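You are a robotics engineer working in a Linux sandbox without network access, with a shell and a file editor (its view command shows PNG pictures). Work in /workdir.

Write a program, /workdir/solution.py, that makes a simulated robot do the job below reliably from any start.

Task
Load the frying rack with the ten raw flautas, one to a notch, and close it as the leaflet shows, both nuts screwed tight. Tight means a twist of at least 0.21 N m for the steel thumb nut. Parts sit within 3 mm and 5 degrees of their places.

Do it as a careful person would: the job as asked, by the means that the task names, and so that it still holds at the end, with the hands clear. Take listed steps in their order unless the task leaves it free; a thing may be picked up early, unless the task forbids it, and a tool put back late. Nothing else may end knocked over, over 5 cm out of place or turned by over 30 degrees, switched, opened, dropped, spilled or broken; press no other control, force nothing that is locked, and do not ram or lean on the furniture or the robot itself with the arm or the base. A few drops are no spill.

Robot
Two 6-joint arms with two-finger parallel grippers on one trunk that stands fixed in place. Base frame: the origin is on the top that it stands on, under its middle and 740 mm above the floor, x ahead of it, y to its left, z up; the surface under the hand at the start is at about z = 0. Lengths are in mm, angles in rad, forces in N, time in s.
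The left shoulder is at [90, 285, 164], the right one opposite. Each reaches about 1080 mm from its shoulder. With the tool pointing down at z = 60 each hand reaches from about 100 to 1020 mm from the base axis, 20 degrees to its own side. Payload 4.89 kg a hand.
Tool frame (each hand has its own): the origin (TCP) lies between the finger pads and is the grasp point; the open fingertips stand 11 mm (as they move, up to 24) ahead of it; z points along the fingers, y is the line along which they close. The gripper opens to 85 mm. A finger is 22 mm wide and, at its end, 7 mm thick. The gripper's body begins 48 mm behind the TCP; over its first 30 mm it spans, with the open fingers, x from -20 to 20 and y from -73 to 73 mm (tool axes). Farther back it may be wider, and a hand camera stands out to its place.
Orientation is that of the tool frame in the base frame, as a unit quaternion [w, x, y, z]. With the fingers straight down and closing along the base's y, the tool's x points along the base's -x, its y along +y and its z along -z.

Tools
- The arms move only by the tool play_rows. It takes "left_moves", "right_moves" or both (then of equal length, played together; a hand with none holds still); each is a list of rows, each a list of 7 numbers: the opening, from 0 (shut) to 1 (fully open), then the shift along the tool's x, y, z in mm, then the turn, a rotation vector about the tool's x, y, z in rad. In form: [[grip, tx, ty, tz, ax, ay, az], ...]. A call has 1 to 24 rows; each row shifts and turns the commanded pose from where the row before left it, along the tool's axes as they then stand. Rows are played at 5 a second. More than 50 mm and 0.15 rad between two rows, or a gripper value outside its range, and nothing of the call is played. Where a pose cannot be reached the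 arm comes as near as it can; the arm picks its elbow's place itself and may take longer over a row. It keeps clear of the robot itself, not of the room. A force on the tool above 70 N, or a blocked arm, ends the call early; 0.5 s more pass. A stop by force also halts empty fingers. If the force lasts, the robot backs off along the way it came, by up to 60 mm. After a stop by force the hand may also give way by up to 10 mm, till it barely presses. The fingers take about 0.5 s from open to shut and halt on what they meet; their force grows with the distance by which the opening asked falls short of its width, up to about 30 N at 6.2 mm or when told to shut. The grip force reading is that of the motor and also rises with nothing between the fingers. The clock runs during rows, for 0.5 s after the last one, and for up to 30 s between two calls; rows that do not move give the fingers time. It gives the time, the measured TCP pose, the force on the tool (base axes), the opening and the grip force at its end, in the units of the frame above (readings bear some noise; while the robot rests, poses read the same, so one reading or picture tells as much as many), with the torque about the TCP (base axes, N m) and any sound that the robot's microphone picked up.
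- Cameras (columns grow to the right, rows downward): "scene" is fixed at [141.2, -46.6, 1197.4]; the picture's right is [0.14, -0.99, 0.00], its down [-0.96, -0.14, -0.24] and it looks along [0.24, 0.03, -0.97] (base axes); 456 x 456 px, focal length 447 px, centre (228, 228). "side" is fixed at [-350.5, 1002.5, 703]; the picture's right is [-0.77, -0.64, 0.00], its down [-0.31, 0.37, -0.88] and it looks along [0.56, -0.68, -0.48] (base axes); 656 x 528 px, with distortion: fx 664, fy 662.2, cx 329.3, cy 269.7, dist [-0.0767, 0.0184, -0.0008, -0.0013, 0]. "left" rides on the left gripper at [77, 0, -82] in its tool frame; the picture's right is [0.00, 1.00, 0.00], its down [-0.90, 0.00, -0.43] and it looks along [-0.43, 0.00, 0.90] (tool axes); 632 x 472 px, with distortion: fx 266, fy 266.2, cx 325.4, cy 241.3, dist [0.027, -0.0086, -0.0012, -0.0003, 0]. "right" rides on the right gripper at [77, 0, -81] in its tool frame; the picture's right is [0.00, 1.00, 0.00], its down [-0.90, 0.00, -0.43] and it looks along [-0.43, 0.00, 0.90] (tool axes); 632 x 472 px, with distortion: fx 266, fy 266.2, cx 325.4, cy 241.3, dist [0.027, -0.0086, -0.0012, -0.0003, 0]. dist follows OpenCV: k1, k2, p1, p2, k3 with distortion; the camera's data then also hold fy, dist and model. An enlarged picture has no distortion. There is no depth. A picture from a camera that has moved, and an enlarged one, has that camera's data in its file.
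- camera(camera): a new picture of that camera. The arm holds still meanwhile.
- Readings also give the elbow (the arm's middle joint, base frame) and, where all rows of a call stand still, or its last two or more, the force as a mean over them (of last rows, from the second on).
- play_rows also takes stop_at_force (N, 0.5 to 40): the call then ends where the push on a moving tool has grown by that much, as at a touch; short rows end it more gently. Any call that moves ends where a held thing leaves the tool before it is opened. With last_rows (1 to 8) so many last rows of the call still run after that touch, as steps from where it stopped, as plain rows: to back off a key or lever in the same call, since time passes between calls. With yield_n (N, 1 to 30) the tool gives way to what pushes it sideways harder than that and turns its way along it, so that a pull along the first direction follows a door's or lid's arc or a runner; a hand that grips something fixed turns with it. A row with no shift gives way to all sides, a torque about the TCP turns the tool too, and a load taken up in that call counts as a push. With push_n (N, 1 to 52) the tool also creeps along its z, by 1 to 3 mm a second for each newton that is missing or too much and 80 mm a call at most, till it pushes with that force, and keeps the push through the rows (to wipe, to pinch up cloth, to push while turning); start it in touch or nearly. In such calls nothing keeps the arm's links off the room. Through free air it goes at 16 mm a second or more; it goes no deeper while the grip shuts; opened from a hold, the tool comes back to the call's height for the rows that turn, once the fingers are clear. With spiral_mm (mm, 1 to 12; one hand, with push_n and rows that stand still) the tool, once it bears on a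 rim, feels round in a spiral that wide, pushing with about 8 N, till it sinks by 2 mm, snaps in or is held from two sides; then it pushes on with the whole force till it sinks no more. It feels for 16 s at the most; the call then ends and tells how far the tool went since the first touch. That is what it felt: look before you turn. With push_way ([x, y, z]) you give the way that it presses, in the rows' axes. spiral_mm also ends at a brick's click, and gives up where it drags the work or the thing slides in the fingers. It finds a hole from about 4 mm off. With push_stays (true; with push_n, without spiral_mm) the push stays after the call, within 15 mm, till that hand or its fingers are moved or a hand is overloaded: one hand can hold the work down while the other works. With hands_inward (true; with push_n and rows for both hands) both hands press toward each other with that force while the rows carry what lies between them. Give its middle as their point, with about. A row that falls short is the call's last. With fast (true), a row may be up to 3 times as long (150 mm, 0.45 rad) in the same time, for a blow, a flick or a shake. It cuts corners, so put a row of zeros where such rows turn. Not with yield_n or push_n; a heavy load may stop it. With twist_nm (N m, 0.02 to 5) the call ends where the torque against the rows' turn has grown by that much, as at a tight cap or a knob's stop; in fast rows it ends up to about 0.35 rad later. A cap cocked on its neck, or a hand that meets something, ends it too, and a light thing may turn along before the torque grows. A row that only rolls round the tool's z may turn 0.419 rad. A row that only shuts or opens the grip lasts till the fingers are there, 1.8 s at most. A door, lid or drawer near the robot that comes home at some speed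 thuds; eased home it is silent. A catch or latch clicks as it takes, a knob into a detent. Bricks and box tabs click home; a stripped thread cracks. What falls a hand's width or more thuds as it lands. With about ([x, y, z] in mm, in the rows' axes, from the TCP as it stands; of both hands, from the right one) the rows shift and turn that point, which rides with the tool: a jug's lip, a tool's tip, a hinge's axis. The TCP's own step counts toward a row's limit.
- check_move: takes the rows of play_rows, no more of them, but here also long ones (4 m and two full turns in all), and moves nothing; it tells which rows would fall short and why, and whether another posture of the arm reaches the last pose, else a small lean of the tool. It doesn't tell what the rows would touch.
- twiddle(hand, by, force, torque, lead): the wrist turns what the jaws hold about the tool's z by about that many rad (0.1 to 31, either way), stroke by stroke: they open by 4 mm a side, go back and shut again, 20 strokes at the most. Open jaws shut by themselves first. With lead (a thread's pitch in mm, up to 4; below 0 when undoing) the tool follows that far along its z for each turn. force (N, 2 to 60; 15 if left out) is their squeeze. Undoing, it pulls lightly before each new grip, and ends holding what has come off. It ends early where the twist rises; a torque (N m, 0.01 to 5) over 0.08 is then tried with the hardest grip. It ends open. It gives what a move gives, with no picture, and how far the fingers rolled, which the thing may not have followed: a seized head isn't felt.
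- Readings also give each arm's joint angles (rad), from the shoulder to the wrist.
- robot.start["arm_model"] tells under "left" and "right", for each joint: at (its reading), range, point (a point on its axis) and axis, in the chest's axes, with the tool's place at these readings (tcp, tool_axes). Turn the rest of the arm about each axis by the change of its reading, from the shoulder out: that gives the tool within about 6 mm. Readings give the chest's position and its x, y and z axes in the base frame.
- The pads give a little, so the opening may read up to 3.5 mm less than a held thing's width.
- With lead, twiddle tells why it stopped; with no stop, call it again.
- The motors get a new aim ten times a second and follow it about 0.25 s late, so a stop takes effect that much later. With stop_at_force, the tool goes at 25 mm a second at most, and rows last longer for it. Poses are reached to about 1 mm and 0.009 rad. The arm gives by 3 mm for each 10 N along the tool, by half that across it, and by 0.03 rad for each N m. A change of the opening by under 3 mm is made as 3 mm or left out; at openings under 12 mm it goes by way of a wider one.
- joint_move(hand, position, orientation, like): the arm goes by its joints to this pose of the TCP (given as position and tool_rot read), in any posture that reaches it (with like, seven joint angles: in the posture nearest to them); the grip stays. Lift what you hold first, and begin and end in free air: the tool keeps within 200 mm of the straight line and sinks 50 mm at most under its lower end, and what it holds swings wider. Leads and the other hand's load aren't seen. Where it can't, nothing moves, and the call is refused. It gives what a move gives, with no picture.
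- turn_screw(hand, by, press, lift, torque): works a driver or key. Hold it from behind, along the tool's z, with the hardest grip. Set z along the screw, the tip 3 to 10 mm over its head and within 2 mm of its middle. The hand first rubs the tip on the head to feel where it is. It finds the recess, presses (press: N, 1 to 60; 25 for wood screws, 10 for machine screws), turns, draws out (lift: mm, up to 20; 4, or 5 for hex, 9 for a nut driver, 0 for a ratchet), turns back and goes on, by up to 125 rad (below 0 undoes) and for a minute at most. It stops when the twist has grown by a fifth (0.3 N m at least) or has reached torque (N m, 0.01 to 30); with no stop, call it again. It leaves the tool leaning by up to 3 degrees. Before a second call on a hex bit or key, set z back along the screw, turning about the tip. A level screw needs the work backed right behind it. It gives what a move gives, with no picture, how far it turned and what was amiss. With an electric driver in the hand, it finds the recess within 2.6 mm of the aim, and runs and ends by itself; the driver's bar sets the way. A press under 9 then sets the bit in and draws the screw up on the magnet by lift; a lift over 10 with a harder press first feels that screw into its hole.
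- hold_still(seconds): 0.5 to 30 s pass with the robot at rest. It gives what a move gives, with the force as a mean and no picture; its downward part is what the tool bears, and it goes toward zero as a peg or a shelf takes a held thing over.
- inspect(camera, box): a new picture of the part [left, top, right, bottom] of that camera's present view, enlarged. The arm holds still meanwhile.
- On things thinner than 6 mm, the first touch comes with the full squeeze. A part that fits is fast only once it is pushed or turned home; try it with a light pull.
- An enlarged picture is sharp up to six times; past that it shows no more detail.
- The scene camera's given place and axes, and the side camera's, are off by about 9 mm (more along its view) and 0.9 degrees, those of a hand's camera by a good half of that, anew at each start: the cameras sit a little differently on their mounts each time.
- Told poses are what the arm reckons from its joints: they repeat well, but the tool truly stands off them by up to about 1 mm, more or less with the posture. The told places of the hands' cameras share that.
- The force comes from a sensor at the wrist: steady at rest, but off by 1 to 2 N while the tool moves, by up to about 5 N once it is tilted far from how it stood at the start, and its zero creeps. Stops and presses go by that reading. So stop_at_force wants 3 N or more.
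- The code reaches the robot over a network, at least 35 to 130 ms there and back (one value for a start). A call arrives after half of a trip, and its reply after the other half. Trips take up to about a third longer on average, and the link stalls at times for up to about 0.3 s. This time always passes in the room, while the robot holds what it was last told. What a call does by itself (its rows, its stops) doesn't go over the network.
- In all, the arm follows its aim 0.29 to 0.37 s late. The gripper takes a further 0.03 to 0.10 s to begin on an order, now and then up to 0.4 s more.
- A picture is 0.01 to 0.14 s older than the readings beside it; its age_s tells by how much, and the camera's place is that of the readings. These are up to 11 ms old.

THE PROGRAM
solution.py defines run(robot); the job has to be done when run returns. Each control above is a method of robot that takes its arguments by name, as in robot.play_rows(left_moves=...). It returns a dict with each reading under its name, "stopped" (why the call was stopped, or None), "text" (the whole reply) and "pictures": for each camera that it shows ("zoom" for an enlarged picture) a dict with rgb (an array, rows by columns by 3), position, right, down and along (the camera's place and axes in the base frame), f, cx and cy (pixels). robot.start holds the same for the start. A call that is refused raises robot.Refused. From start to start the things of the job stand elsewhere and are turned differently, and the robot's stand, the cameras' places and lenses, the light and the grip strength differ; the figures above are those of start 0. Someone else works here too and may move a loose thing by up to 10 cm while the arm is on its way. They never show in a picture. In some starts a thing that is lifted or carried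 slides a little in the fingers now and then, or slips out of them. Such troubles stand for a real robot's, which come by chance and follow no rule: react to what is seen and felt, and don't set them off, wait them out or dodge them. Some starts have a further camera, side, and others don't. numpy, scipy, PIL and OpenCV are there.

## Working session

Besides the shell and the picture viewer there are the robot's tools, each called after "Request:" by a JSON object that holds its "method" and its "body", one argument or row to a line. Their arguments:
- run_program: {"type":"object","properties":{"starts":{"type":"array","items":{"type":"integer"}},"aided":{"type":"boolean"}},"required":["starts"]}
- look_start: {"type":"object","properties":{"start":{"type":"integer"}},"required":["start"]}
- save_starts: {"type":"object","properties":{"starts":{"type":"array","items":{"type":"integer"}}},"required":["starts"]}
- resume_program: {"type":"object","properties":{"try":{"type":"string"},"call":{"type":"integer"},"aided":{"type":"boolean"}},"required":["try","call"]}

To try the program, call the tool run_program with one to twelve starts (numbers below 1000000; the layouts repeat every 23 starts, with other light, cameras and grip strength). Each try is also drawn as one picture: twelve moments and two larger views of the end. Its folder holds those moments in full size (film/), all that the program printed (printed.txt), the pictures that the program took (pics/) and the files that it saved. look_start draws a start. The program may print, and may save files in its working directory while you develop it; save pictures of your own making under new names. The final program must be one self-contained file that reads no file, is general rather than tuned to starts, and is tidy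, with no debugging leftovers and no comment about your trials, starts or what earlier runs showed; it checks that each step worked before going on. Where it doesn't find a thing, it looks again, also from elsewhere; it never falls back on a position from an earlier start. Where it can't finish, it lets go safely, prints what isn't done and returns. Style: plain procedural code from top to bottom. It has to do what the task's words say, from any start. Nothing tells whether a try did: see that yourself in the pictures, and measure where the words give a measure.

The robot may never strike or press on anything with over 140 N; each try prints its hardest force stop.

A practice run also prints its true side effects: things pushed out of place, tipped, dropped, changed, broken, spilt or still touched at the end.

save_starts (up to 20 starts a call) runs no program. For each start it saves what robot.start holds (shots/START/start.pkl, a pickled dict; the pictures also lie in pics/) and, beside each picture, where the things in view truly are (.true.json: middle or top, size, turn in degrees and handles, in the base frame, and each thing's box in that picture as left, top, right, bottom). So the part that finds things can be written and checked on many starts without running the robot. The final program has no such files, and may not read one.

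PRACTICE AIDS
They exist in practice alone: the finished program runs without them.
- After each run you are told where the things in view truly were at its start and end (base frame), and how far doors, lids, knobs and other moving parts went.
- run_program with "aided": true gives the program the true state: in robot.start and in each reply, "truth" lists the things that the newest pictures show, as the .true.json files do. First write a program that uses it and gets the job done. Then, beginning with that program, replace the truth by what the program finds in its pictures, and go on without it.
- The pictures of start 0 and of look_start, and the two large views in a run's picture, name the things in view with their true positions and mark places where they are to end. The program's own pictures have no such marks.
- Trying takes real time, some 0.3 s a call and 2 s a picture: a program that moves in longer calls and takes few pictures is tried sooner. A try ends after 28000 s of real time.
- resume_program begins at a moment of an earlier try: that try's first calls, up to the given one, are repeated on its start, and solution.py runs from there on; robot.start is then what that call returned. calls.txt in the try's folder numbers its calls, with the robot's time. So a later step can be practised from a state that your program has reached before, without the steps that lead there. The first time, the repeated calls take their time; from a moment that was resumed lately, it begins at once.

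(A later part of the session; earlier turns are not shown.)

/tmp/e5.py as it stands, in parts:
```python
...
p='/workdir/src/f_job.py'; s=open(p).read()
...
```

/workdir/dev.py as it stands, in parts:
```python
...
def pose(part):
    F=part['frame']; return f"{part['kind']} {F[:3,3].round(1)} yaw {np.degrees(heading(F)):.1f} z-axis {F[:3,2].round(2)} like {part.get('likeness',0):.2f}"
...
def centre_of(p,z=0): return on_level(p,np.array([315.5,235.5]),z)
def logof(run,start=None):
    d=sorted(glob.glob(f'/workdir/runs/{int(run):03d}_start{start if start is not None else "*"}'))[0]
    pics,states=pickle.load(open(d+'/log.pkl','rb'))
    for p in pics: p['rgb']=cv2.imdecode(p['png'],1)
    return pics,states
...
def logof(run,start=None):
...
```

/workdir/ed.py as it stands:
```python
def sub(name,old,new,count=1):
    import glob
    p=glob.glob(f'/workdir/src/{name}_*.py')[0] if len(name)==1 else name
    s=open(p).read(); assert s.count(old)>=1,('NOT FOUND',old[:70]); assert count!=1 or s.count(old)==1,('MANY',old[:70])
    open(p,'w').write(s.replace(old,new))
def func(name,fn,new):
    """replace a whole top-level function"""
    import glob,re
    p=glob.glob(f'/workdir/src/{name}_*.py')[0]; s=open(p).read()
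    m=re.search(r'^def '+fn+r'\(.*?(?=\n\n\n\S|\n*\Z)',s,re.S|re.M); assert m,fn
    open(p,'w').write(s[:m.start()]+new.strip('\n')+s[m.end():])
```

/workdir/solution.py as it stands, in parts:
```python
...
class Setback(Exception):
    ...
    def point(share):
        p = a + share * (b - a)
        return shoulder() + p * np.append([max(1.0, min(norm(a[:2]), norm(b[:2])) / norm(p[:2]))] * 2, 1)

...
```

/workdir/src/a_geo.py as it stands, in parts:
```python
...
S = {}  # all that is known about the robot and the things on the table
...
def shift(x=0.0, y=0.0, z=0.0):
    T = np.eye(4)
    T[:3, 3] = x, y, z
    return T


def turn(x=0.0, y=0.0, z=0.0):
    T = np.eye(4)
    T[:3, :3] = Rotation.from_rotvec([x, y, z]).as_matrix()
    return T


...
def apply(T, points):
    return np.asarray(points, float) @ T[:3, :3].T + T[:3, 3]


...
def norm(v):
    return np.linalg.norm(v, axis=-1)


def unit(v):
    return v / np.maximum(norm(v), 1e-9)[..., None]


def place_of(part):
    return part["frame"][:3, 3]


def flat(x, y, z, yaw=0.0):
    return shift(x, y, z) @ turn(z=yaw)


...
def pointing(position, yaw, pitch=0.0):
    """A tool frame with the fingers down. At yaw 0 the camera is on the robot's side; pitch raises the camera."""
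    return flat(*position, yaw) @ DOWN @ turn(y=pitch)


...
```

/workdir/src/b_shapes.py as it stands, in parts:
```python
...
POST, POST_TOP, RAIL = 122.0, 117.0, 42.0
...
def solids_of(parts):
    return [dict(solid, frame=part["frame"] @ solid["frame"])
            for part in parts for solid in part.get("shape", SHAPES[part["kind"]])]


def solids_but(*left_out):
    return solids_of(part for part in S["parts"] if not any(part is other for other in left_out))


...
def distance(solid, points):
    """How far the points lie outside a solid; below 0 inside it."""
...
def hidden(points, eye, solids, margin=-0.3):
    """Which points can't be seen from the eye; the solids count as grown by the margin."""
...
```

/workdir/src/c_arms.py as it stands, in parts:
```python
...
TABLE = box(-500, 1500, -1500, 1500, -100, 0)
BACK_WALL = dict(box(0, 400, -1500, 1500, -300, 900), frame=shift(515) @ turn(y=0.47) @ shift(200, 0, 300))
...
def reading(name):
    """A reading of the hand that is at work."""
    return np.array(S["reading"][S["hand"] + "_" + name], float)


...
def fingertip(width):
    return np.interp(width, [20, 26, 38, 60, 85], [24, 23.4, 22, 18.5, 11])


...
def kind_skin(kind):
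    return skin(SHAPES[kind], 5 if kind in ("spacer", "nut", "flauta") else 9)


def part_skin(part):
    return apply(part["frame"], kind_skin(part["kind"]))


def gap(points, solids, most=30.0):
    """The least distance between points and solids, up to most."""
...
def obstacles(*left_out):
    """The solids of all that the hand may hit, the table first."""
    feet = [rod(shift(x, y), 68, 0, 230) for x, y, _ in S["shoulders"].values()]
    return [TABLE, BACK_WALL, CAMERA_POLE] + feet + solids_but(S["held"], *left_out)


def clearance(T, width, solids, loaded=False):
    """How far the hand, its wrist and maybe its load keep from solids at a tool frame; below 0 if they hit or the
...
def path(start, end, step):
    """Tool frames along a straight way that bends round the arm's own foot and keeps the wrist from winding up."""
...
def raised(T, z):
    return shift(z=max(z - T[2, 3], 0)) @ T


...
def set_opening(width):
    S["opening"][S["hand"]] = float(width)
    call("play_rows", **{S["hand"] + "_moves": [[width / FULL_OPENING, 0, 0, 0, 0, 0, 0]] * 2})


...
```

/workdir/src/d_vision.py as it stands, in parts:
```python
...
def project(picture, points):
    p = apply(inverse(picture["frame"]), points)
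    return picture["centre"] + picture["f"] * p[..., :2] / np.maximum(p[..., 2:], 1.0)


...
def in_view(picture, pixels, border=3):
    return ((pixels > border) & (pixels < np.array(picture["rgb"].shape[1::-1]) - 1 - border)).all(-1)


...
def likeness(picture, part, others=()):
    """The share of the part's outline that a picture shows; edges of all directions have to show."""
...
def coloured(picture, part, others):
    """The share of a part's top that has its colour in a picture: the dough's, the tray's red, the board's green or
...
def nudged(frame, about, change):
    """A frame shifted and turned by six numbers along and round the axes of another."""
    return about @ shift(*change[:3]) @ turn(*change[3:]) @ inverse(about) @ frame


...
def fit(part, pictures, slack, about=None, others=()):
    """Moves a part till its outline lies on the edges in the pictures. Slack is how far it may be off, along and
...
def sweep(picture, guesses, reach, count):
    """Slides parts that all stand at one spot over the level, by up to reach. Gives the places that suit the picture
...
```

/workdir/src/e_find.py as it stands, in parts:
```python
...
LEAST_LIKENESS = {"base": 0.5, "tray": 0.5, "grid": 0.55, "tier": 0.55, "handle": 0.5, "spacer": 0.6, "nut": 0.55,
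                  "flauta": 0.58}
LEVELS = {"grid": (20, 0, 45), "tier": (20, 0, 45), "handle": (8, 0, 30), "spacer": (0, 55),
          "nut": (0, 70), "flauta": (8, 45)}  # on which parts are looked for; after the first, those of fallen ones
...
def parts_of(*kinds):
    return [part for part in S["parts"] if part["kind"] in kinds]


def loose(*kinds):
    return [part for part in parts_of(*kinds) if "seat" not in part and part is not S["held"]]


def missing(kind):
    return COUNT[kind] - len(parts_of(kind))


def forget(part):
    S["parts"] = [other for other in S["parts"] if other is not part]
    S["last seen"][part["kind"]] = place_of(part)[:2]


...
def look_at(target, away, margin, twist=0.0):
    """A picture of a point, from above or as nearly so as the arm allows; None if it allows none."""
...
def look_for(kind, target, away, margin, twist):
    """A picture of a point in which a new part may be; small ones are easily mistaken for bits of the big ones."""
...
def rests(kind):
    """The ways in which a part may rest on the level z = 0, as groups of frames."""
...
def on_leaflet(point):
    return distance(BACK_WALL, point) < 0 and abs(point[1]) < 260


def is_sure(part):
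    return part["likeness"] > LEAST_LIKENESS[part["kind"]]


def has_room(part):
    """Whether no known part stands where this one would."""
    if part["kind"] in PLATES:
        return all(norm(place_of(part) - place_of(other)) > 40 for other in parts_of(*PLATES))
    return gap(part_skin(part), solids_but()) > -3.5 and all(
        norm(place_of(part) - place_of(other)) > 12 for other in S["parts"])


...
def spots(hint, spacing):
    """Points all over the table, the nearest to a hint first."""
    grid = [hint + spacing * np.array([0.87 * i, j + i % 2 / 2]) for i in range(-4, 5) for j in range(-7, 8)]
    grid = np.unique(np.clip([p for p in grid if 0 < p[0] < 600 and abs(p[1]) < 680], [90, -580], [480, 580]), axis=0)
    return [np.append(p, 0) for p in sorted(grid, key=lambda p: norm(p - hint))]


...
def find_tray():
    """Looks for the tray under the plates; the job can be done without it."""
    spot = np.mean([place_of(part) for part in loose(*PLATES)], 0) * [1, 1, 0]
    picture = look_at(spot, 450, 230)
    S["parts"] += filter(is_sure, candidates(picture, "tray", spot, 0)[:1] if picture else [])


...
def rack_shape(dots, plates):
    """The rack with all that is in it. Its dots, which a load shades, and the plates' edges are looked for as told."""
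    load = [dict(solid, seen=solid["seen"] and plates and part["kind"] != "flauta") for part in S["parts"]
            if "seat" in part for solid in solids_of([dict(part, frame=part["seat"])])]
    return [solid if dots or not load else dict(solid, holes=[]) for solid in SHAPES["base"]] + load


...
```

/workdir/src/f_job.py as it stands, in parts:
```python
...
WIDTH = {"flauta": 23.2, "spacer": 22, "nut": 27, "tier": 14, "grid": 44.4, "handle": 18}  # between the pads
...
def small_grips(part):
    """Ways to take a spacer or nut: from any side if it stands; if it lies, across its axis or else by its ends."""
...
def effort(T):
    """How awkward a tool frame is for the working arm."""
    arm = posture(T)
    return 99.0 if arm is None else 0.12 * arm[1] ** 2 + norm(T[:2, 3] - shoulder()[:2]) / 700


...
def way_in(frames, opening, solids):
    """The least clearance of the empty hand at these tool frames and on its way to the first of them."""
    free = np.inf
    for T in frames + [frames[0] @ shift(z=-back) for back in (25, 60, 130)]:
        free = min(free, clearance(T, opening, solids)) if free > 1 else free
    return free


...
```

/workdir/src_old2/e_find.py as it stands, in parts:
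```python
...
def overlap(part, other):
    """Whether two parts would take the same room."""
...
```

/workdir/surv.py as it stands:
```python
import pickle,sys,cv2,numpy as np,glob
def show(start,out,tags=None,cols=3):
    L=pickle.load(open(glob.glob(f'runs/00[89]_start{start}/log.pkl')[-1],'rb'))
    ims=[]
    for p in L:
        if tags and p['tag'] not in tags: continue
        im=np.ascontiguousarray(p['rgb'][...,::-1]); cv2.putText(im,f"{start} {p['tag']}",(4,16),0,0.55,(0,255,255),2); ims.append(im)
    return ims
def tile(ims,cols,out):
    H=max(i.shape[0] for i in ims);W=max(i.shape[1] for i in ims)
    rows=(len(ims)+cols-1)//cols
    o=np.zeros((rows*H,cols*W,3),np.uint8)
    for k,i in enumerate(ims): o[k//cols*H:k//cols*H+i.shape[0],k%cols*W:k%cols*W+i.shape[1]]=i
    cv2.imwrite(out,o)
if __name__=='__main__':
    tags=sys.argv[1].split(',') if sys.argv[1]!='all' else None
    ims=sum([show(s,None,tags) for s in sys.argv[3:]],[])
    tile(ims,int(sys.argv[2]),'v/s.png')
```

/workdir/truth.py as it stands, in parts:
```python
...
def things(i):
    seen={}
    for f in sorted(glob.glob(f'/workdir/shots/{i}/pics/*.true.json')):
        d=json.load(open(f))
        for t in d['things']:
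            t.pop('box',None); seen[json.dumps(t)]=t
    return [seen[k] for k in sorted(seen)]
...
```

```bash
cd /workdir && cat > /tmp/e2.py <<'E'
import sys; sys.path.insert(0,'/workdir')
from ed import sub,func
sub('e','''COUNT = {"base": 1, "tray": 1, "grid": 1,''','''COUNT = {"base": 1, "tray": 1, "board": 1, "grid": 1,''')
sub('e','''LEAST_LIKENESS = {"base": 0.5, "tray": 0.5, "grid": 0.55, "tier": 0.55, "handle": 0.5, "spacer": 0.6, "nut": 0.55,
                  "flauta": 0.58}''','''LEAST_LIKENESS = {"base": 0.5, "tray": 0.5, "board": 0.5, "grid": 0.55, "tier": 0.55, "handle": 0.5, "spacer": 0.6,
                  "nut": 0.55, "flauta": 0.58}''')
sub('e','''SMALL, PLATES = (''','''TILT = {"grid": 0.1, "tier": 0.1, "handle": 0.12, "spacer": 0.45, "nut": 0.45, "flauta": 0.25}  # usual in a fallen part
SMALL, PLATES = (''')
sub('e','''    S["last seen"][part["kind"]] = place_of(part)[:2]
''','''    S["last seen"][part["kind"]] = place_of(part)[:2]
    S["to seek"].add(part["kind"])
''')
func('e','fitted','''
def fitted(part, pictures, slack, others):
    """A part fitted to pictures, at about the tilt that it has."""
    kind = part["kind"]
    tilt = 0.1 * TILT[kind] if part.get("askew") else 0.02 if kind == "flauta" else 0
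    yaw = 0.1 if kind in SMALL else 0.05 if kind == "flauta" else 0.02
    return fit(part, pictures, [slack, slack, slack, tilt, tilt, yaw], others=others)


def fitted_askew(part, pictures, slack):
    """A part that may have fallen, fitted to pictures from many tilts. It counts as level unless a tilt suits them
    clearly better. The grid's rods look alike, so it is also tried a rod further each way."""
    def tilted(start, angle):
        frame = nudged(start, shift(*start[:3, 3]), [0, 0, 0, tilt * np.cos(angle), tilt * np.sin(angle), 0])
        return fit(dict(part, frame=frame, askew=True), pictures, [slack] * 3 + [tilt / 2, tilt / 2, tilt / 3], others=others)

    tilt, others = TILT[part["kind"]], covers(part["kind"])
    level = shift(*place_of(part)) @ part["rest"]
    starts = [level @ shift(x) for x in ((0, -ROD_PITCH, ROD_PITCH) if part["kind"] == "grid" else (0,))]
    found = [fitted(dict(part, frame=start, askew=False), pictures, slack, others) for start in starts]
    found += [tilted(start, angle) for start in starts for angle in np.arange(6) * np.pi / 3]
    return max(found, key=lambda part: part["likeness"] - 0.07 * part["askew"])


def covers(kind):
    """The solids that may hide a new part of a kind."""
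    kinds = ("base", "handle") if kind in PLATES else ("base", "flauta") + PLATES if kind == "board" else ("base",) + PLATES
    return solids_of(part for part in S["parts"] if "seat" in part or part["kind"] in kinds and part["kind"] != kind)
''')
func('e','propped','''
def propped(part, eye):
    """The part slid along its line of sight to the lowest place where it shows and is clear of all known things;
    None if it is one of those."""
    kind, ray, solids = part["kind"], eye - place_of(part), solids_but()
    peers = solids_of(parts_of(*SMALL) if kind in SMALL else parts_of(kind))
    bottom, free = part_skin(part)[:, 2].min(), None
    for level in range(100, 7 if kind == "flauta" and missing("board") else -1, -2):
        frame = shift(*ray * (level - bottom) / ray[2]) @ part["frame"]
        core = apply(frame, kind_skin(kind)[::4] / 2)
        if any(np.mean(distance(peer, core) < 0) > 0.5 for peer in peers):
            return None
        shows = not hidden(apply(frame, [[0, 0, 0]]) + 11 * unit(ray), eye, solids)[0]
        if shows and gap(apply(frame, kind_skin(kind)), solids, 0.0) > -1.9:
            free = dict(part, frame=frame)
    return free
''')
func('e','candidates','''
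def candidates(picture, kind, spot, level):
    """The parts of a kind that a picture may show on about a level, the likeliest first."""
    reach, count, keep = (62, 3, 16) if kind in SMALL else (72, 10, 40) if kind == "flauta" else (200, 6, 6)
    tiles = [spot + [x, y, level] for x, y in itertools.product(2 * reach * np.arange(-2, 3), repeat=2)]
    tiles = [tile for tile in tiles if in_view(picture, project(picture, tile), -40)] if reach < 100 else [tiles[12]]
    sought = dict(kind=kind, shape=rack_shape(False, True)) if kind == "base" else dict(kind=kind)
    rough = [part for tile in tiles for group in rests(kind)
             for part in sweep(picture, [dict(sought, frame=shift(*tile) @ T) for T in group], reach, count)]
    rough = (part for part in likeliest_first(rough) if in_view(picture, project(picture, place_of(part)), 20)
             and not on_leaflet(place_of(part)) and (kind not in SMALL + ("flauta",) or coloured(picture, part, []) > 0.1))
    if reach < 100:
        rough = filter(None, (propped(part, picture["frame"][:3, 3]) for part in rough))
    found = [fitted(part, [picture], 1.5 if kind in SMALL else 4, [] if kind == "base" else covers(kind))
             for part in itertools.islice(rough, keep)]
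    return likeliest_first(dict(part, rest=shift(*-place_of(part)) @ part["frame"]) for part in found
                           if part["likeness"] > LEAST_LIKENESS[kind] - 0.3)


def likeliest_first(parts):
    return sorted(parts, key=lambda part: -part["likeness"])


def among(part, others):
    """Whether one of the others is of a part's kind and in its place."""
    return any(other["kind"] == part["kind"] and norm(place_of(other) - place_of(part)) < 12 for other in others)
''')
func('e','note','''
def shows_whole(picture, part):
    points = part_skin(part)
    return in_view(picture, project(picture, points)).all() and not hidden(points, picture["frame"][:3, 3], picture["hands"]).any()


def examined(part, picture):
    """A part that a picture may show, as two views agree on it once it has been seen from near; None if no two do."""
    kind, size, views = part["kind"], norm(kind_skin(part["kind"])).max(), [picture]
    for twist in (-0.9, 0.9, 0.0):
        view = look_for(kind, place_of(part), 200 + size, 45 + size, twist)
        if view:
            found = [(fitted_askew(part, [other, view], 6), other) for other in views]
            best = likeliest_first(dict(seen, likeness=min(likeness(p, seen, covers(kind)) for p in (other, view)))
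                                   for seen, other in found)[0]
            if best["likeness"] > LEAST_LIKENESS[kind] - 0.05:
                return best
            if max(best["likeness"], part["likeness"] - 0.4) < 0.3:
                return None
            views.append(view)
    return None


def note(part, picture, fallen):
    """Adds a part that a picture may show to the known ones, after a closer look if there is any doubt. Gives whether
    it is there."""
    if fallen or part["likeness"] < LEAST_LIKENESS[part["kind"]] + 0.15 or not shows_whole(picture, part):
        part = examined(part, picture)
    if part is None or not has_room(part):
        return False
    S["parts"].append(part)
    return True


def note_all(picture, kinds, spot, n, fallen, mistakes):
    """Notes the missing parts that a picture shows on their n-th level. Of doubtful ones only the likeliest are
    examined, and none that has turned out a mistake before."""
    def is_new(part):
        return missing(part["kind"]) and has_room(part) and not among(part, mistakes)

    found, doubtful = [], []
    for kind in kinds:
        found += [part for level in LEVELS[kind][n:n + 1] if missing(kind) for part in candidates(picture, kind, spot, level)]
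    for part in likeliest_first(found):
        if is_new(part) and is_sure(part) and not note(part, picture, fallen):
            mistakes.append(part)
        elif is_new(part) and not among(part, doubtful):
            doubtful.append(part)
    doubtful = [fitted_askew(part, [picture], 3) for part in list(filter(is_new, doubtful))[:5]]
    for part in likeliest_first(doubtful)[:2]:
        if is_new(part) and part["likeness"] > LEAST_LIKENESS[part["kind"]] - 0.12 and not note(part, picture, True):
            mistakes.append(part)
''')
func('e','search','''
def search(kinds, wanted, fallen):
    """Looks over the table for parts of these kinds, first where they were last seen, till none of the wanted kinds
    is missing. With fallen, they may also lie askew and on top of other things."""
    away, margin, spacing = (400, 150, 230) if kinds[0] in SMALL else (450, 230, 260)
    hint, mistakes = S["last seen"][max(wanted, key=missing)], {0.0: [], 0.8: []}
    for spot, twist in sorted(itertools.product(spots(hint, spacing), mistakes),
                              key=lambda view: norm(view[0][:2] - hint) + (250 if fallen else 500) * view[1]):
        picture = any(map(missing, wanted)) and look_for(kinds[0], spot, away, margin, twist)
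        if picture:
            for part in loose(*kinds):
                if shows_whole(picture, part) and fitted(part, [picture], 3, solids_but(part))["likeness"] < 0.35:
                    forget(part)
            for n in range(3 if fallen or twist else 1):
                note_all(picture, kinds, spot, n, fallen, mistakes[twist])
    S["to seek"] -= set(wanted)
''')
func('e','find_tray','''
def find_under(parts, kind):
    """Looks for the tray or board on which these parts lie; the job can be done without it."""
    if parts and missing(kind):
        spot = np.mean([place_of(part) for part in parts], 0) * [1, 1, 0]
        picture = look_at(spot, 450, 230)
        S["parts"] += filter(is_sure, candidates(picture, kind, spot, 0)[:1] if picture else [])
''')
sub('b','''POST, POST_TOP, RAIL = 122.0, 117.0, 42.0''','''POST, POST_TOP, RAIL, ROD_PITCH = 122.0, 117.0, 42.0, 20.7''')
sub('b','shift(20.7 * i, 0, 4)','shift(ROD_PITCH * i, 0, 4)')
sub('f','''    if loose(*PLATES) and missing("tray"):
        find_tray()
''','''    find_under(loose(*PLATES), "tray")
''')
sub('f','''    search(["flauta"], ["flauta"], False)
    S["rack is"] = "known"
''','''    search(["flauta"], ["flauta"], False)
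    find_under(loose("flauta"), "board")
    S["homes"] = [dict(part) for part in loose("flauta", *PLATES)]
    S["rack is"] = "known"
''')
sub('f','''    S["to confirm"], S["rack is"] = [], "lost"''','''    S["to confirm"], S["to seek"], S["rack is"] = [], set(), "lost"''')
sub('f','''        search(SMALL if kind in SMALL else PLATES if kind in PLATES else [kind], [kind], True)
''','''        if kind in S["to seek"] or not loose(kind):
            search(SMALL if kind in SMALL else PLATES if kind in PLATES else [kind], [kind], True)
''')
E
python3 /tmp/e2.py && cat >> dev.py <<'E'
def enter(p):
    S.clear(); S.update(pickle.loads(pickle.dumps(p['state']))); S.setdefault('to seek',set()); return p
def add_board(x,y,yaw): S['parts'].append(dict(kind='board',frame=flat(x,y,0,np.radians(yaw))))
E
cat > /tmp/t3.py <<'E'
exec(open('/workdir/dev.py').read())
def case(run,start,a,views,kind,level,board=None,n=4):
    pics,_=logof(run,start); p=enter(pics[a])
    if board: add_board(*board)
    def known(p):
        if kind in SMALL: p['known']=[q for q in parts_of('base','flauta',*PLATES) if in_view(p,project(p,part_skin(q))).any()]
        return p
    known(p); t=time.time(); spot=centre_of(p)*[1,1,0]
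    f=candidates(p,kind,spot,level); print('==',run,start,a,kind,'%.1fs'%(time.time()-t),len(f))
    d=[]
    for q in f:
        if has_room(q) and not among(q,d): d.append(q)
    for q in d[:n]:
        t=time.time(); l=fitted_askew(q,[p],3); print('  ',pose(q),'\n       ->',pose(l),'%.1fs'%(time.time()-t))
    best=None
    for v in views:
        t=time.time(); V=known(pics[v]); b=fitted_askew(d[0],[p,V],6); print('   view',v,pose(b),b['askew'],[round(likeness(x,b,covers(kind)),2) for x in (p,V)],'%.1fs'%(time.time()-t)); best=best or b
    return best,pics
if __name__=='__main__':
    case(26,147,55,[56],'spacer',0)
    case(26,154,9,[10],'spacer',0)
    b,pics=case(26,141,21,[22],'flauta',8,(361,370,0))
    for ks,sl in (([23],4),([23,24],1.5)):
        b=fitted(b,[pics[k] for k in ks],sl,solids_but()); print('      refit',ks,pose(b))
    case(26,154,102,[103],'flauta',8,(361.4,281.3,1.6))
    b,pics=case(26,139,290,[291],'grid',20)
    for ks,sl in (([292],4),([292,293],1.5)):
        b=fitted(b,[pics[k] for k in ks],sl,solids_but()); print('      refit',ks,pose(b))
    case(26,147,725,[726],'tier',20)
E
python3 /tmp/t3.py
```

```text
== 26 147 55 spacer 3.5s 11
   spacer [ 384.9 -273.4   10.4] yaw 82.4 z-axis [0.13 0.99 0.  ] like 0.56 
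       -> spacer [ 385.4 -269.3    8.6] yaw 33.8 z-axis [0.13 0.94 0.3 ] like 0.64 0.3s
   spacer [ 554.  -281.6   10.8] yaw 80.9 z-axis [0.16 0.99 0.  ] like 0.51 
       -> spacer [ 553.7 -282.5    8.9] yaw -173.6 z-axis [ 0.05  1.   -0.06] like 0.63 0.3s
   spacer [ 400.7 -400.8   20. ] yaw -0.0 z-axis [ 1. -0.  0.] like 0.50 
       -> spacer [ 400.7 -401.9   17.5] yaw -0.0 z-axis [ 1. -0.  0.] like 0.50 0.3s
   spacer [ 563.2 -307.4   10.1] yaw 82.4 z-axis [0.13 0.99 0.  ] like 0.48 
       -> spacer [ 563.6 -308.3    9. ] yaw -173.9 z-axis [ 0.19  0.98 -0.11] like 0.61 0.3s
   view 56 spacer [ 385.2 -268.8   14.5] yaw 38.0 z-axis [0.13 0.94 0.33] like 0.62 True [0.62, 0.82] 0.7s
== 26 154 9 spacer 2.7s 5
   spacer [ 216.9 -153.7   13.7] yaw 0.0 z-axis [0. 0. 1.] like 0.94 
       -> spacer [ 217.  -153.2   12.5] yaw 0.0 z-axis [0. 0. 1.] like 0.95 0.3s
   spacer [ 220.5 -358.7   24.5] yaw 0.0 z-axis [0. 0. 1.] like 0.84 
       -> spacer [ 222.  -359.5   23.5] yaw 0.3 z-axis [-0.09  0.05  0.99] like 0.95 0.2s
   spacer [ 148.8 -374.5   14.1] yaw 0.0 z-axis [0. 0. 1.] like 0.79 
       -> spacer [ 146.6 -376.1   13.8] yaw -0.4 z-axis [0.15 0.11 0.98] like 0.93 0.2s
   spacer [ 108.  -385.6   10.9] yaw 123.9 z-axis [-0.56  0.83  0.  ] like 0.30 
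       -> spacer [ 108.8 -385.9   13.1] yaw -133.1 z-axis [-0.61  0.79 -0.04] like 0.43 0.2s
   view 10 spacer [ 217.  -152.9   11.8] yaw 0.0 z-axis [0. 0. 1.] like 0.95 False [0.95, 0.0] 0.3s
== 26 141 21 flauta 12.3s 7
   flauta [404.8 232.   12.4] yaw 0.2 z-axis [-0. -0.  1.] like 0.59 
       -> flauta [404.8 232.   12.9] yaw 0.2 z-axis [-0.01 -0.    1.  ] like 0.59 0.3s
   flauta [237.1  47.   13.1] yaw -0.3 z-axis [ 0. -0.  1.] like 0.53 
       -> flauta [237.2  46.9  13.2] yaw -0.3 z-axis [ 0. -0.  1.] like 0.53 0.3s
   flauta [292.3 -96.2  22.4] yaw 0.3 z-axis [0. 0. 1.] like 0.31 
       -> flauta [291.9 -95.7  23.1] yaw 3.1 z-axis [-0.09  0.13  0.99] like 0.34 0.2s
   flauta [290.2 -73.9  12.6] yaw 0.7 z-axis [0. 0. 1.] like 0.31 
       -> flauta [290.4 -73.8  12.7] yaw 0.7 z-axis [0. 0. 1.] like 0.28 0.2s
   view 22 flauta [404.8 233.    5.6] yaw 0.1 z-axis [-0.01 -0.    1.  ] like 0.58 False [0.58, 0.62] 0.6s
      refit [23] flauta [400.  232.8   4.1] yaw 0.2 z-axis [-0.02 -0.    1.  ] like 0.62
      refit [23, 24] flauta [400.  232.9   4.4] yaw 0.0 z-axis [-0.04 -0.    1.  ] like 0.25
== 26 154 102 flauta 12.5s 13
   flauta [352.  130.2  11.7] yaw 175.0 z-axis [-0.  0.  1.] like 0.81 
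       -> flauta [351.9 130.2  11.7] yaw 175.0 z-axis [-0.  0.  1.] like 0.81 0.3s
   flauta [250.9 -42.   40.2] yaw -0.1 z-axis [-0.  0.  1.] like 0.43 
       -> flauta [250.5 -42.   40.2] yaw -0.2 z-axis [ 0. -0.  1.] like 0.43 0.3s
   flauta [ 291.9 -169.8   14.1] yaw 1.1 z-axis [0. 0. 1.] like 0.41 
       -> flauta [ 291.3 -169.6   14.3] yaw 1.4 z-axis [0. 0. 1.] like 0.40 0.2s
   flauta [ 276.2 -153.    39.3] yaw 0.2 z-axis [-0. -0.  1.] like 0.39 
       -> flauta [ 276.5 -152.9   39.4] yaw 0.1 z-axis [-0. -0.  1.] like 0.39 0.3s
   view 103 flauta [352.2 130.2  11.3] yaw 175.1 z-axis [-0.01  0.    1.  ] like 0.81 False [0.81, 0.83] 0.6s
== 26 139 290 grid 1.8s 6
   grid [ 397.  -205.7   18.7] yaw 104.6 z-axis [0. 0. 1.] like 0.59 
       -> grid [ 402.2 -226.2   15.6] yaw 104.6 z-axis [-0.02  0.12  0.99] like 0.81 3.5s
   grid [ 402.8 -228.2   18.9] yaw 104.6 z-axis [0. 0. 1.] like 0.59 
       -> grid [ 402.2 -226.2   15.5] yaw 104.6 z-axis [-0.02  0.12  0.99] like 0.81 3.5s
   grid [ 407.5 -246.1   17.3] yaw 104.7 z-axis [0. 0. 1.] like 0.55 
       -> grid [ 402.3 -226.1   15.5] yaw 104.6 z-axis [-0.03  0.11  0.99] like 0.81 3.5s
   grid [ 391.8 -185.7   17. ] yaw 104.6 z-axis [0. 0. 1.] like 0.53 
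       -> grid [ 397.  -205.7   18.5] yaw 104.6 z-axis [0. 0. 1.] like 0.59 3.5s
   view 291 grid [ 402.2 -225.8   15.4] yaw 104.6 z-axis [-0.04  0.11  0.99] like 0.68 True [0.8, 0.68] 7.2s
      refit [292] grid [ 402.8 -225.5   15.4] yaw 104.5 z-axis [-0.03  0.12  0.99] like 0.73
      refit [292, 293] grid [ 402.9 -225.4   15.6] yaw 104.5 z-axis [-0.03  0.12  0.99] like 0.67
== 26 147 725 tier 1.7s 6
   tier [ 319.7 -429.1   22.1] yaw 100.9 z-axis [0. 0. 1.] like 0.65 
       -> tier [ 320.  -428.8   21.9] yaw 100.9 z-axis [-0.08  0.01  1.  ] like 0.79 1.0s
   tier [ 325.2 -457.2   20.6] yaw 100.9 z-axis [0. 0. 1.] like 0.38 
       -> tier [ 325.2 -457.2   20.6] yaw 100.9 z-axis [0. 0. 1.] like 0.38 1.0s
   tier [ 314.4 -401.1   20.9] yaw 100.9 z-axis [0. 0. 1.] like 0.35 
       -> tier [ 314.4 -401.    21. ] yaw 100.9 z-axis [0. 0. 1.] like 0.35 1.0s
   view 726 tier [ 320.  -428.8   21.7] yaw 100.9 z-axis [-0.09  0.01  1.  ] like 0.71 True [0.8, 0.71] 2.1s
```

```bash
cd /workdir && cat > /tmp/e3.py <<'E'
import sys; sys.path.insert(0,'/workdir')
from ed import sub,func
sub('e','''def on_leaflet(point):
    return distance(BACK_WALL, point) < 0 and abs(point[1]) < 260


''','')
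sub('e','''             and not on_leaflet(place_of(part)) and (kind not in SMALL + ("flauta",) or coloured(picture, part, []) > 0.1))
    if reach < 100:
        rough = filter(None, (propped(part, picture["frame"][:3, 3]) for part in rough))
''','''             and distance(BACK_WALL, place_of(part)) > -10)
    if reach < 100:
        rough = filter(None, (propped(part, picture["frame"][:3, 3]) for part in rough if coloured(picture, part, []) > 0.1))
''')
func('e','propped','''
def propped(part, eye):
    """The part slid along its line of sight to the lowest place where it shows and is clear of all known things;
    None if it is one of those."""
    def near(solids):
        return [solid for solid in solids if distance(solid, frames[:, :3, 3]).min() < norm(points).max()]

    kind, ray, points = part["kind"], eye - place_of(part), kind_skin(part["kind"])
    levels = np.arange(8 if kind == "flauta" and missing("board") else 0, 101, 2) - part_skin(part)[:, 2].min()
    frames = np.array([shift(*ray * level / ray[2]) @ part["frame"] for level in levels])
    solids, cores = solids_but(), np.array([apply(frame, points[::4] / 2) for frame in frames])
    for peer in near(solids_of(parts_of(*SMALL) if kind in SMALL else parts_of(kind))):
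        if np.mean(distance(peer, cores) < 0, 1).max() > 0.5:
            return None
    frames = frames[~hidden(frames[:, :3, 3] + 11 * unit(ray), eye, solids)]
    solids = near(solids) if len(frames) else []
    return next((dict(part, frame=frame) for frame in frames if gap(apply(frame, points), solids, 0.0) > -1.9), None)
''')
E
python3 /tmp/e3.py; cat > /tmp/t4.py <<'E'
exec(open('/workdir/dev.py').read())
pics,_=logof(26,141); p=enter(pics[21]); add_board(361,370,0)
t=time.time(); f=candidates(p,'flauta',centre_of(p)*[1,1,0],8); print(time.time()-t)
for q in f: print(pose(q),has_room(q),gap(part_skin(q),solids_but()))
E
python3 /tmp/t4.py
```

```text
3.158245801925659
flauta [308.7 178.7  15.9] yaw 151.6 z-axis [-0.  0.  1.] like 0.82 False -3.6750879150480427
flauta [404.8 232.   12.4] yaw 0.2 z-axis [-0. -0.  1.] like 0.59 True -0.28263750425011835
flauta [237.1  47.   13.1] yaw -0.3 z-axis [ 0. -0.  1.] like 0.53 True -0.4321017273073693
flauta [237.1  46.5  11.7] yaw -0.2 z-axis [ 0. -0.  1.] like 0.53 True -0.4472115570726132
flauta [396.8 232.   12.3] yaw 0.1 z-axis [-0. -0.  1.] like 0.44 True -0.9735602754844024
flauta [292.3 -96.2  22.4] yaw 0.3 z-axis [0. 0. 1.] like 0.31 True -0.2911754226006149
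flauta [290.2 -73.9  12.6] yaw 0.7 z-axis [0. 0. 1.] like 0.31 True 4.470996961825294
```

```bash
cd /workdir && cat > /tmp/e4.py <<'E'
import sys; sys.path.insert(0,'/workdir')
from ed import sub,func
func('e','has_room','''
def has_room(part, overlap):
    """Whether no known thing stands where this part would, but for an overlap."""
    if part["kind"] in PLATES:
        return all(norm(place_of(part) - place_of(other)) > 40 for other in parts_of(*PLATES))
    return gap(part_skin(part), solids_but() + [TABLE]) > -overlap and all(
        norm(place_of(part) - place_of(other)) > 12 for other in S["parts"])
''')
sub('e','not has_room(part):','not has_room(part, 4.5):')
sub('e','and has_room(part) and not among','and has_room(part, 8) and not among')
func('f','holds','''
def holds(part):
    if part["kind"] == "flauta":
        return reading("grip_force") > 1.5 or reading("width") > S["opening"][S["hand"]] + 1
    return abs(reading("width") - part["width"]) < 4.5


def shut_on(part):
    """Shuts the fingers on a part. A flauta is thinner from some sides; the opening is made to suit it."""
    set_opening(SOFT_GRIP if part["kind"] == "flauta" else 0)
    while part["kind"] == "flauta" and reading("grip_force") < 3 and S["opening"][S["hand"]] > SOFT_GRIP - 2:
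        opening = S["opening"][S["hand"]] - (5 - reading("grip_force")) / 4.5
        set_opening(opening + 6)
        set_opening(opening)
''')
func('f','grips','''
def grips(part):
    """Ways to take a part: their cost, the tool frame as shifted to the fingertips, and the width between the pads."""
    kind, frame, rolls = part["kind"], part["frame"], [0]
    if kind in SMALL:
        return list(small_grips(part))
    if kind == "flauta":
        frame, rolls = frame @ turn(x=-np.arctan(frame[2, 1] / frame[2, 2])), [0, -0.4, 0.4]
    ends = [frame @ turn(z=angle + np.pi / 2 * (kind == "grid")) for angle in (0, np.pi)]
    return [(cost + 12 * abs(roll), end @ turn(x=roll) @ pointing([x, 0, z], 0, pitch), WIDTH[kind])
            for cost, x, z, pitch in GRIPS[kind] for end in ends for roll in rolls]
''')
sub('f','''SOFT_GRIP = 21.7''','''GRIPS = {  # cost, where the fingertips are along the part and up it, and the hand's pitch
    "flauta": [(0, 20, -4, 0.26), (1, 20, -3, 0.5), (2, 0, -5, 0), (7, 0, -2.5, 0), (8, 34, -4, 0.26), (8, -30, -5, 0),
               (11, 30, -2.5, 0), (12, 52, -3, 0), (13, 52, -3, -0.4)],
    "tier": [(0, 0, -3, 0), (3, 0, 1.5, 0), (7, 30, 1.5, 0)],
    "grid": [(cost, x, z, 0) for cost, z in ((0, -3), (3, 1.2)) for x in (-22.5, 22.5)],
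    "handle": [(0, 0, 62, 0)]}
SOFT_GRIP = 21.7''')
sub('f','''    set_opening(SOFT_GRIP if kind == "flauta" else 0)
    if not holds(part):''','''    shut_on(part)
    if not holds(part):''')
sub('f','''    part.setdefault("home", part["frame"])
''','''    if kind == "flauta":
        in_hand = in_hand @ turn(x=np.arctan(in_hand[1, 2] / in_hand[1, 1]))
    part["taken from"] = part["frame"]
''')
E
python3 /tmp/e4.py; cat > /tmp/t5.py <<'E'
exec(open('/workdir/dev.py').read())
pics,states=logof(26,147)
p=enter(pics[727]); S['hand']='right'
tier=parts_of('tier')[0]; 
for T0 in (tier['frame'], flat(320,-428.9,21.7,np.radians(100.9))@turn(x=0.0)):
  for cost,tips,w in grips(dict(tier,frame=T0)):
    g=raised(tips,2.2+11*abs(tips[2,0]))@shift(z=-fingertip(w))
    print(cost,g[:3,3],effort(g),[round(way_in([g],o,obstacles(tier)),1) for o in (30,19.5)],[[round(clearance(g@shift(z=-b),30,[s]),1) for b in (0,130)] for s in obstacles(tier)[:5]])
E
python3 /tmp/t5.py
```

```text
0 [ 318.03 -428.68   42.66] 1.0549781923567747 [np.float64(-8.9), np.float64(-8.9)] [[np.float64(17.6), 30.0], [30.0, 30.0], [30.0, 30.0], [np.float64(-8.9), 30.0], [30.0, 30.0]]
0 [ 318.03 -428.68   42.66] 0.43659069828764063 [np.float64(-8.9), np.float64(-8.9)] [[np.float64(17.6), 30.0], [30.0, 30.0], [30.0, 30.0], [np.float64(-8.9), 30.0], [30.0, 30.0]]
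3 [ 317.62 -428.65   47.14] 1.0550219878034126 [np.float64(-5.2), np.float64(-5.2)] [[np.float64(22.1), 30.0], [30.0, 30.0], [30.0, 30.0], [np.float64(-5.2), 30.0], [30.0, 30.0]]
3 [ 317.62 -428.65   47.14] 0.4358016759851048 [np.float64(-5.2), np.float64(-5.2)] [[np.float64(22.1), 30.0], [30.0, 30.0], [30.0, 30.0], [np.float64(-5.2), 30.0], [30.0, 30.0]]
7 [ 311.94 -399.2    46.39] 0.9846725568624526 [np.float64(-8.7), np.float64(-8.7)] [[np.float64(21.3), 30.0], [30.0, 30.0], [30.0, 30.0], [np.float64(-8.7), 30.0], [30.0, 30.0]]
7 [ 323.3  -458.1    47.89] 0.4313349557267252 [np.float64(1.1), np.float64(1.1)] [[np.float64(22.8), 30.0], [30.0, 30.0], [30.0, 30.0], [np.float64(1.1), 30.0], [30.0, 30.0]]
0 [ 320.  -428.9   42.7] 1.0256414875396969 [np.float64(9.8), np.float64(8.7)] [[np.float64(19.8), 30.0], [30.0, 30.0], [30.0, 30.0], [np.float64(15.9), 30.0], [30.0, 30.0]]
0 [ 320.  -428.9   42.7] 0.45000974633624696 [np.float64(9.8), np.float64(8.7)] [[np.float64(19.8), 30.0], [30.0, 30.0], [30.0, 30.0], [np.float64(15.9), 30.0], [30.0, 30.0]]
3 [ 320.  -428.9   47.2] 1.0256414875396969 [np.float64(14.3), np.float64(13.2)] [[np.float64(24.3), 30.0], [30.0, 30.0], [30.0, 30.0], [np.float64(19.1), 30.0], [30.0, 30.0]]
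3 [ 320.  -428.9   47.2] 0.45000974633624696 [np.float64(14.3), np.float64(13.2)] [[np.float64(24.3), 30.0], [30.0, 30.0], [30.0, 30.0], [np.float64(19.1), 30.0], [30.0, 30.0]]
7 [ 314.33 -399.44   47.2 ] 0.9620251289841877 [np.float64(14.3), np.float64(13.2)] [[np.float64(24.3), 30.0], [30.0, 30.0], [30.0, 30.0], [np.float64(15.2), 30.0], [30.0, 30.0]]
7 [ 325.67 -458.36   47.2 ] 0.4452448452802145 [np.float64(14.3), np.float64(13.2)] [[np.float64(24.3), 30.0], [30.0, 30.0], [30.0, 30.0], [np.float64(25.9), 30.0], [30.0, 30.0]]
```

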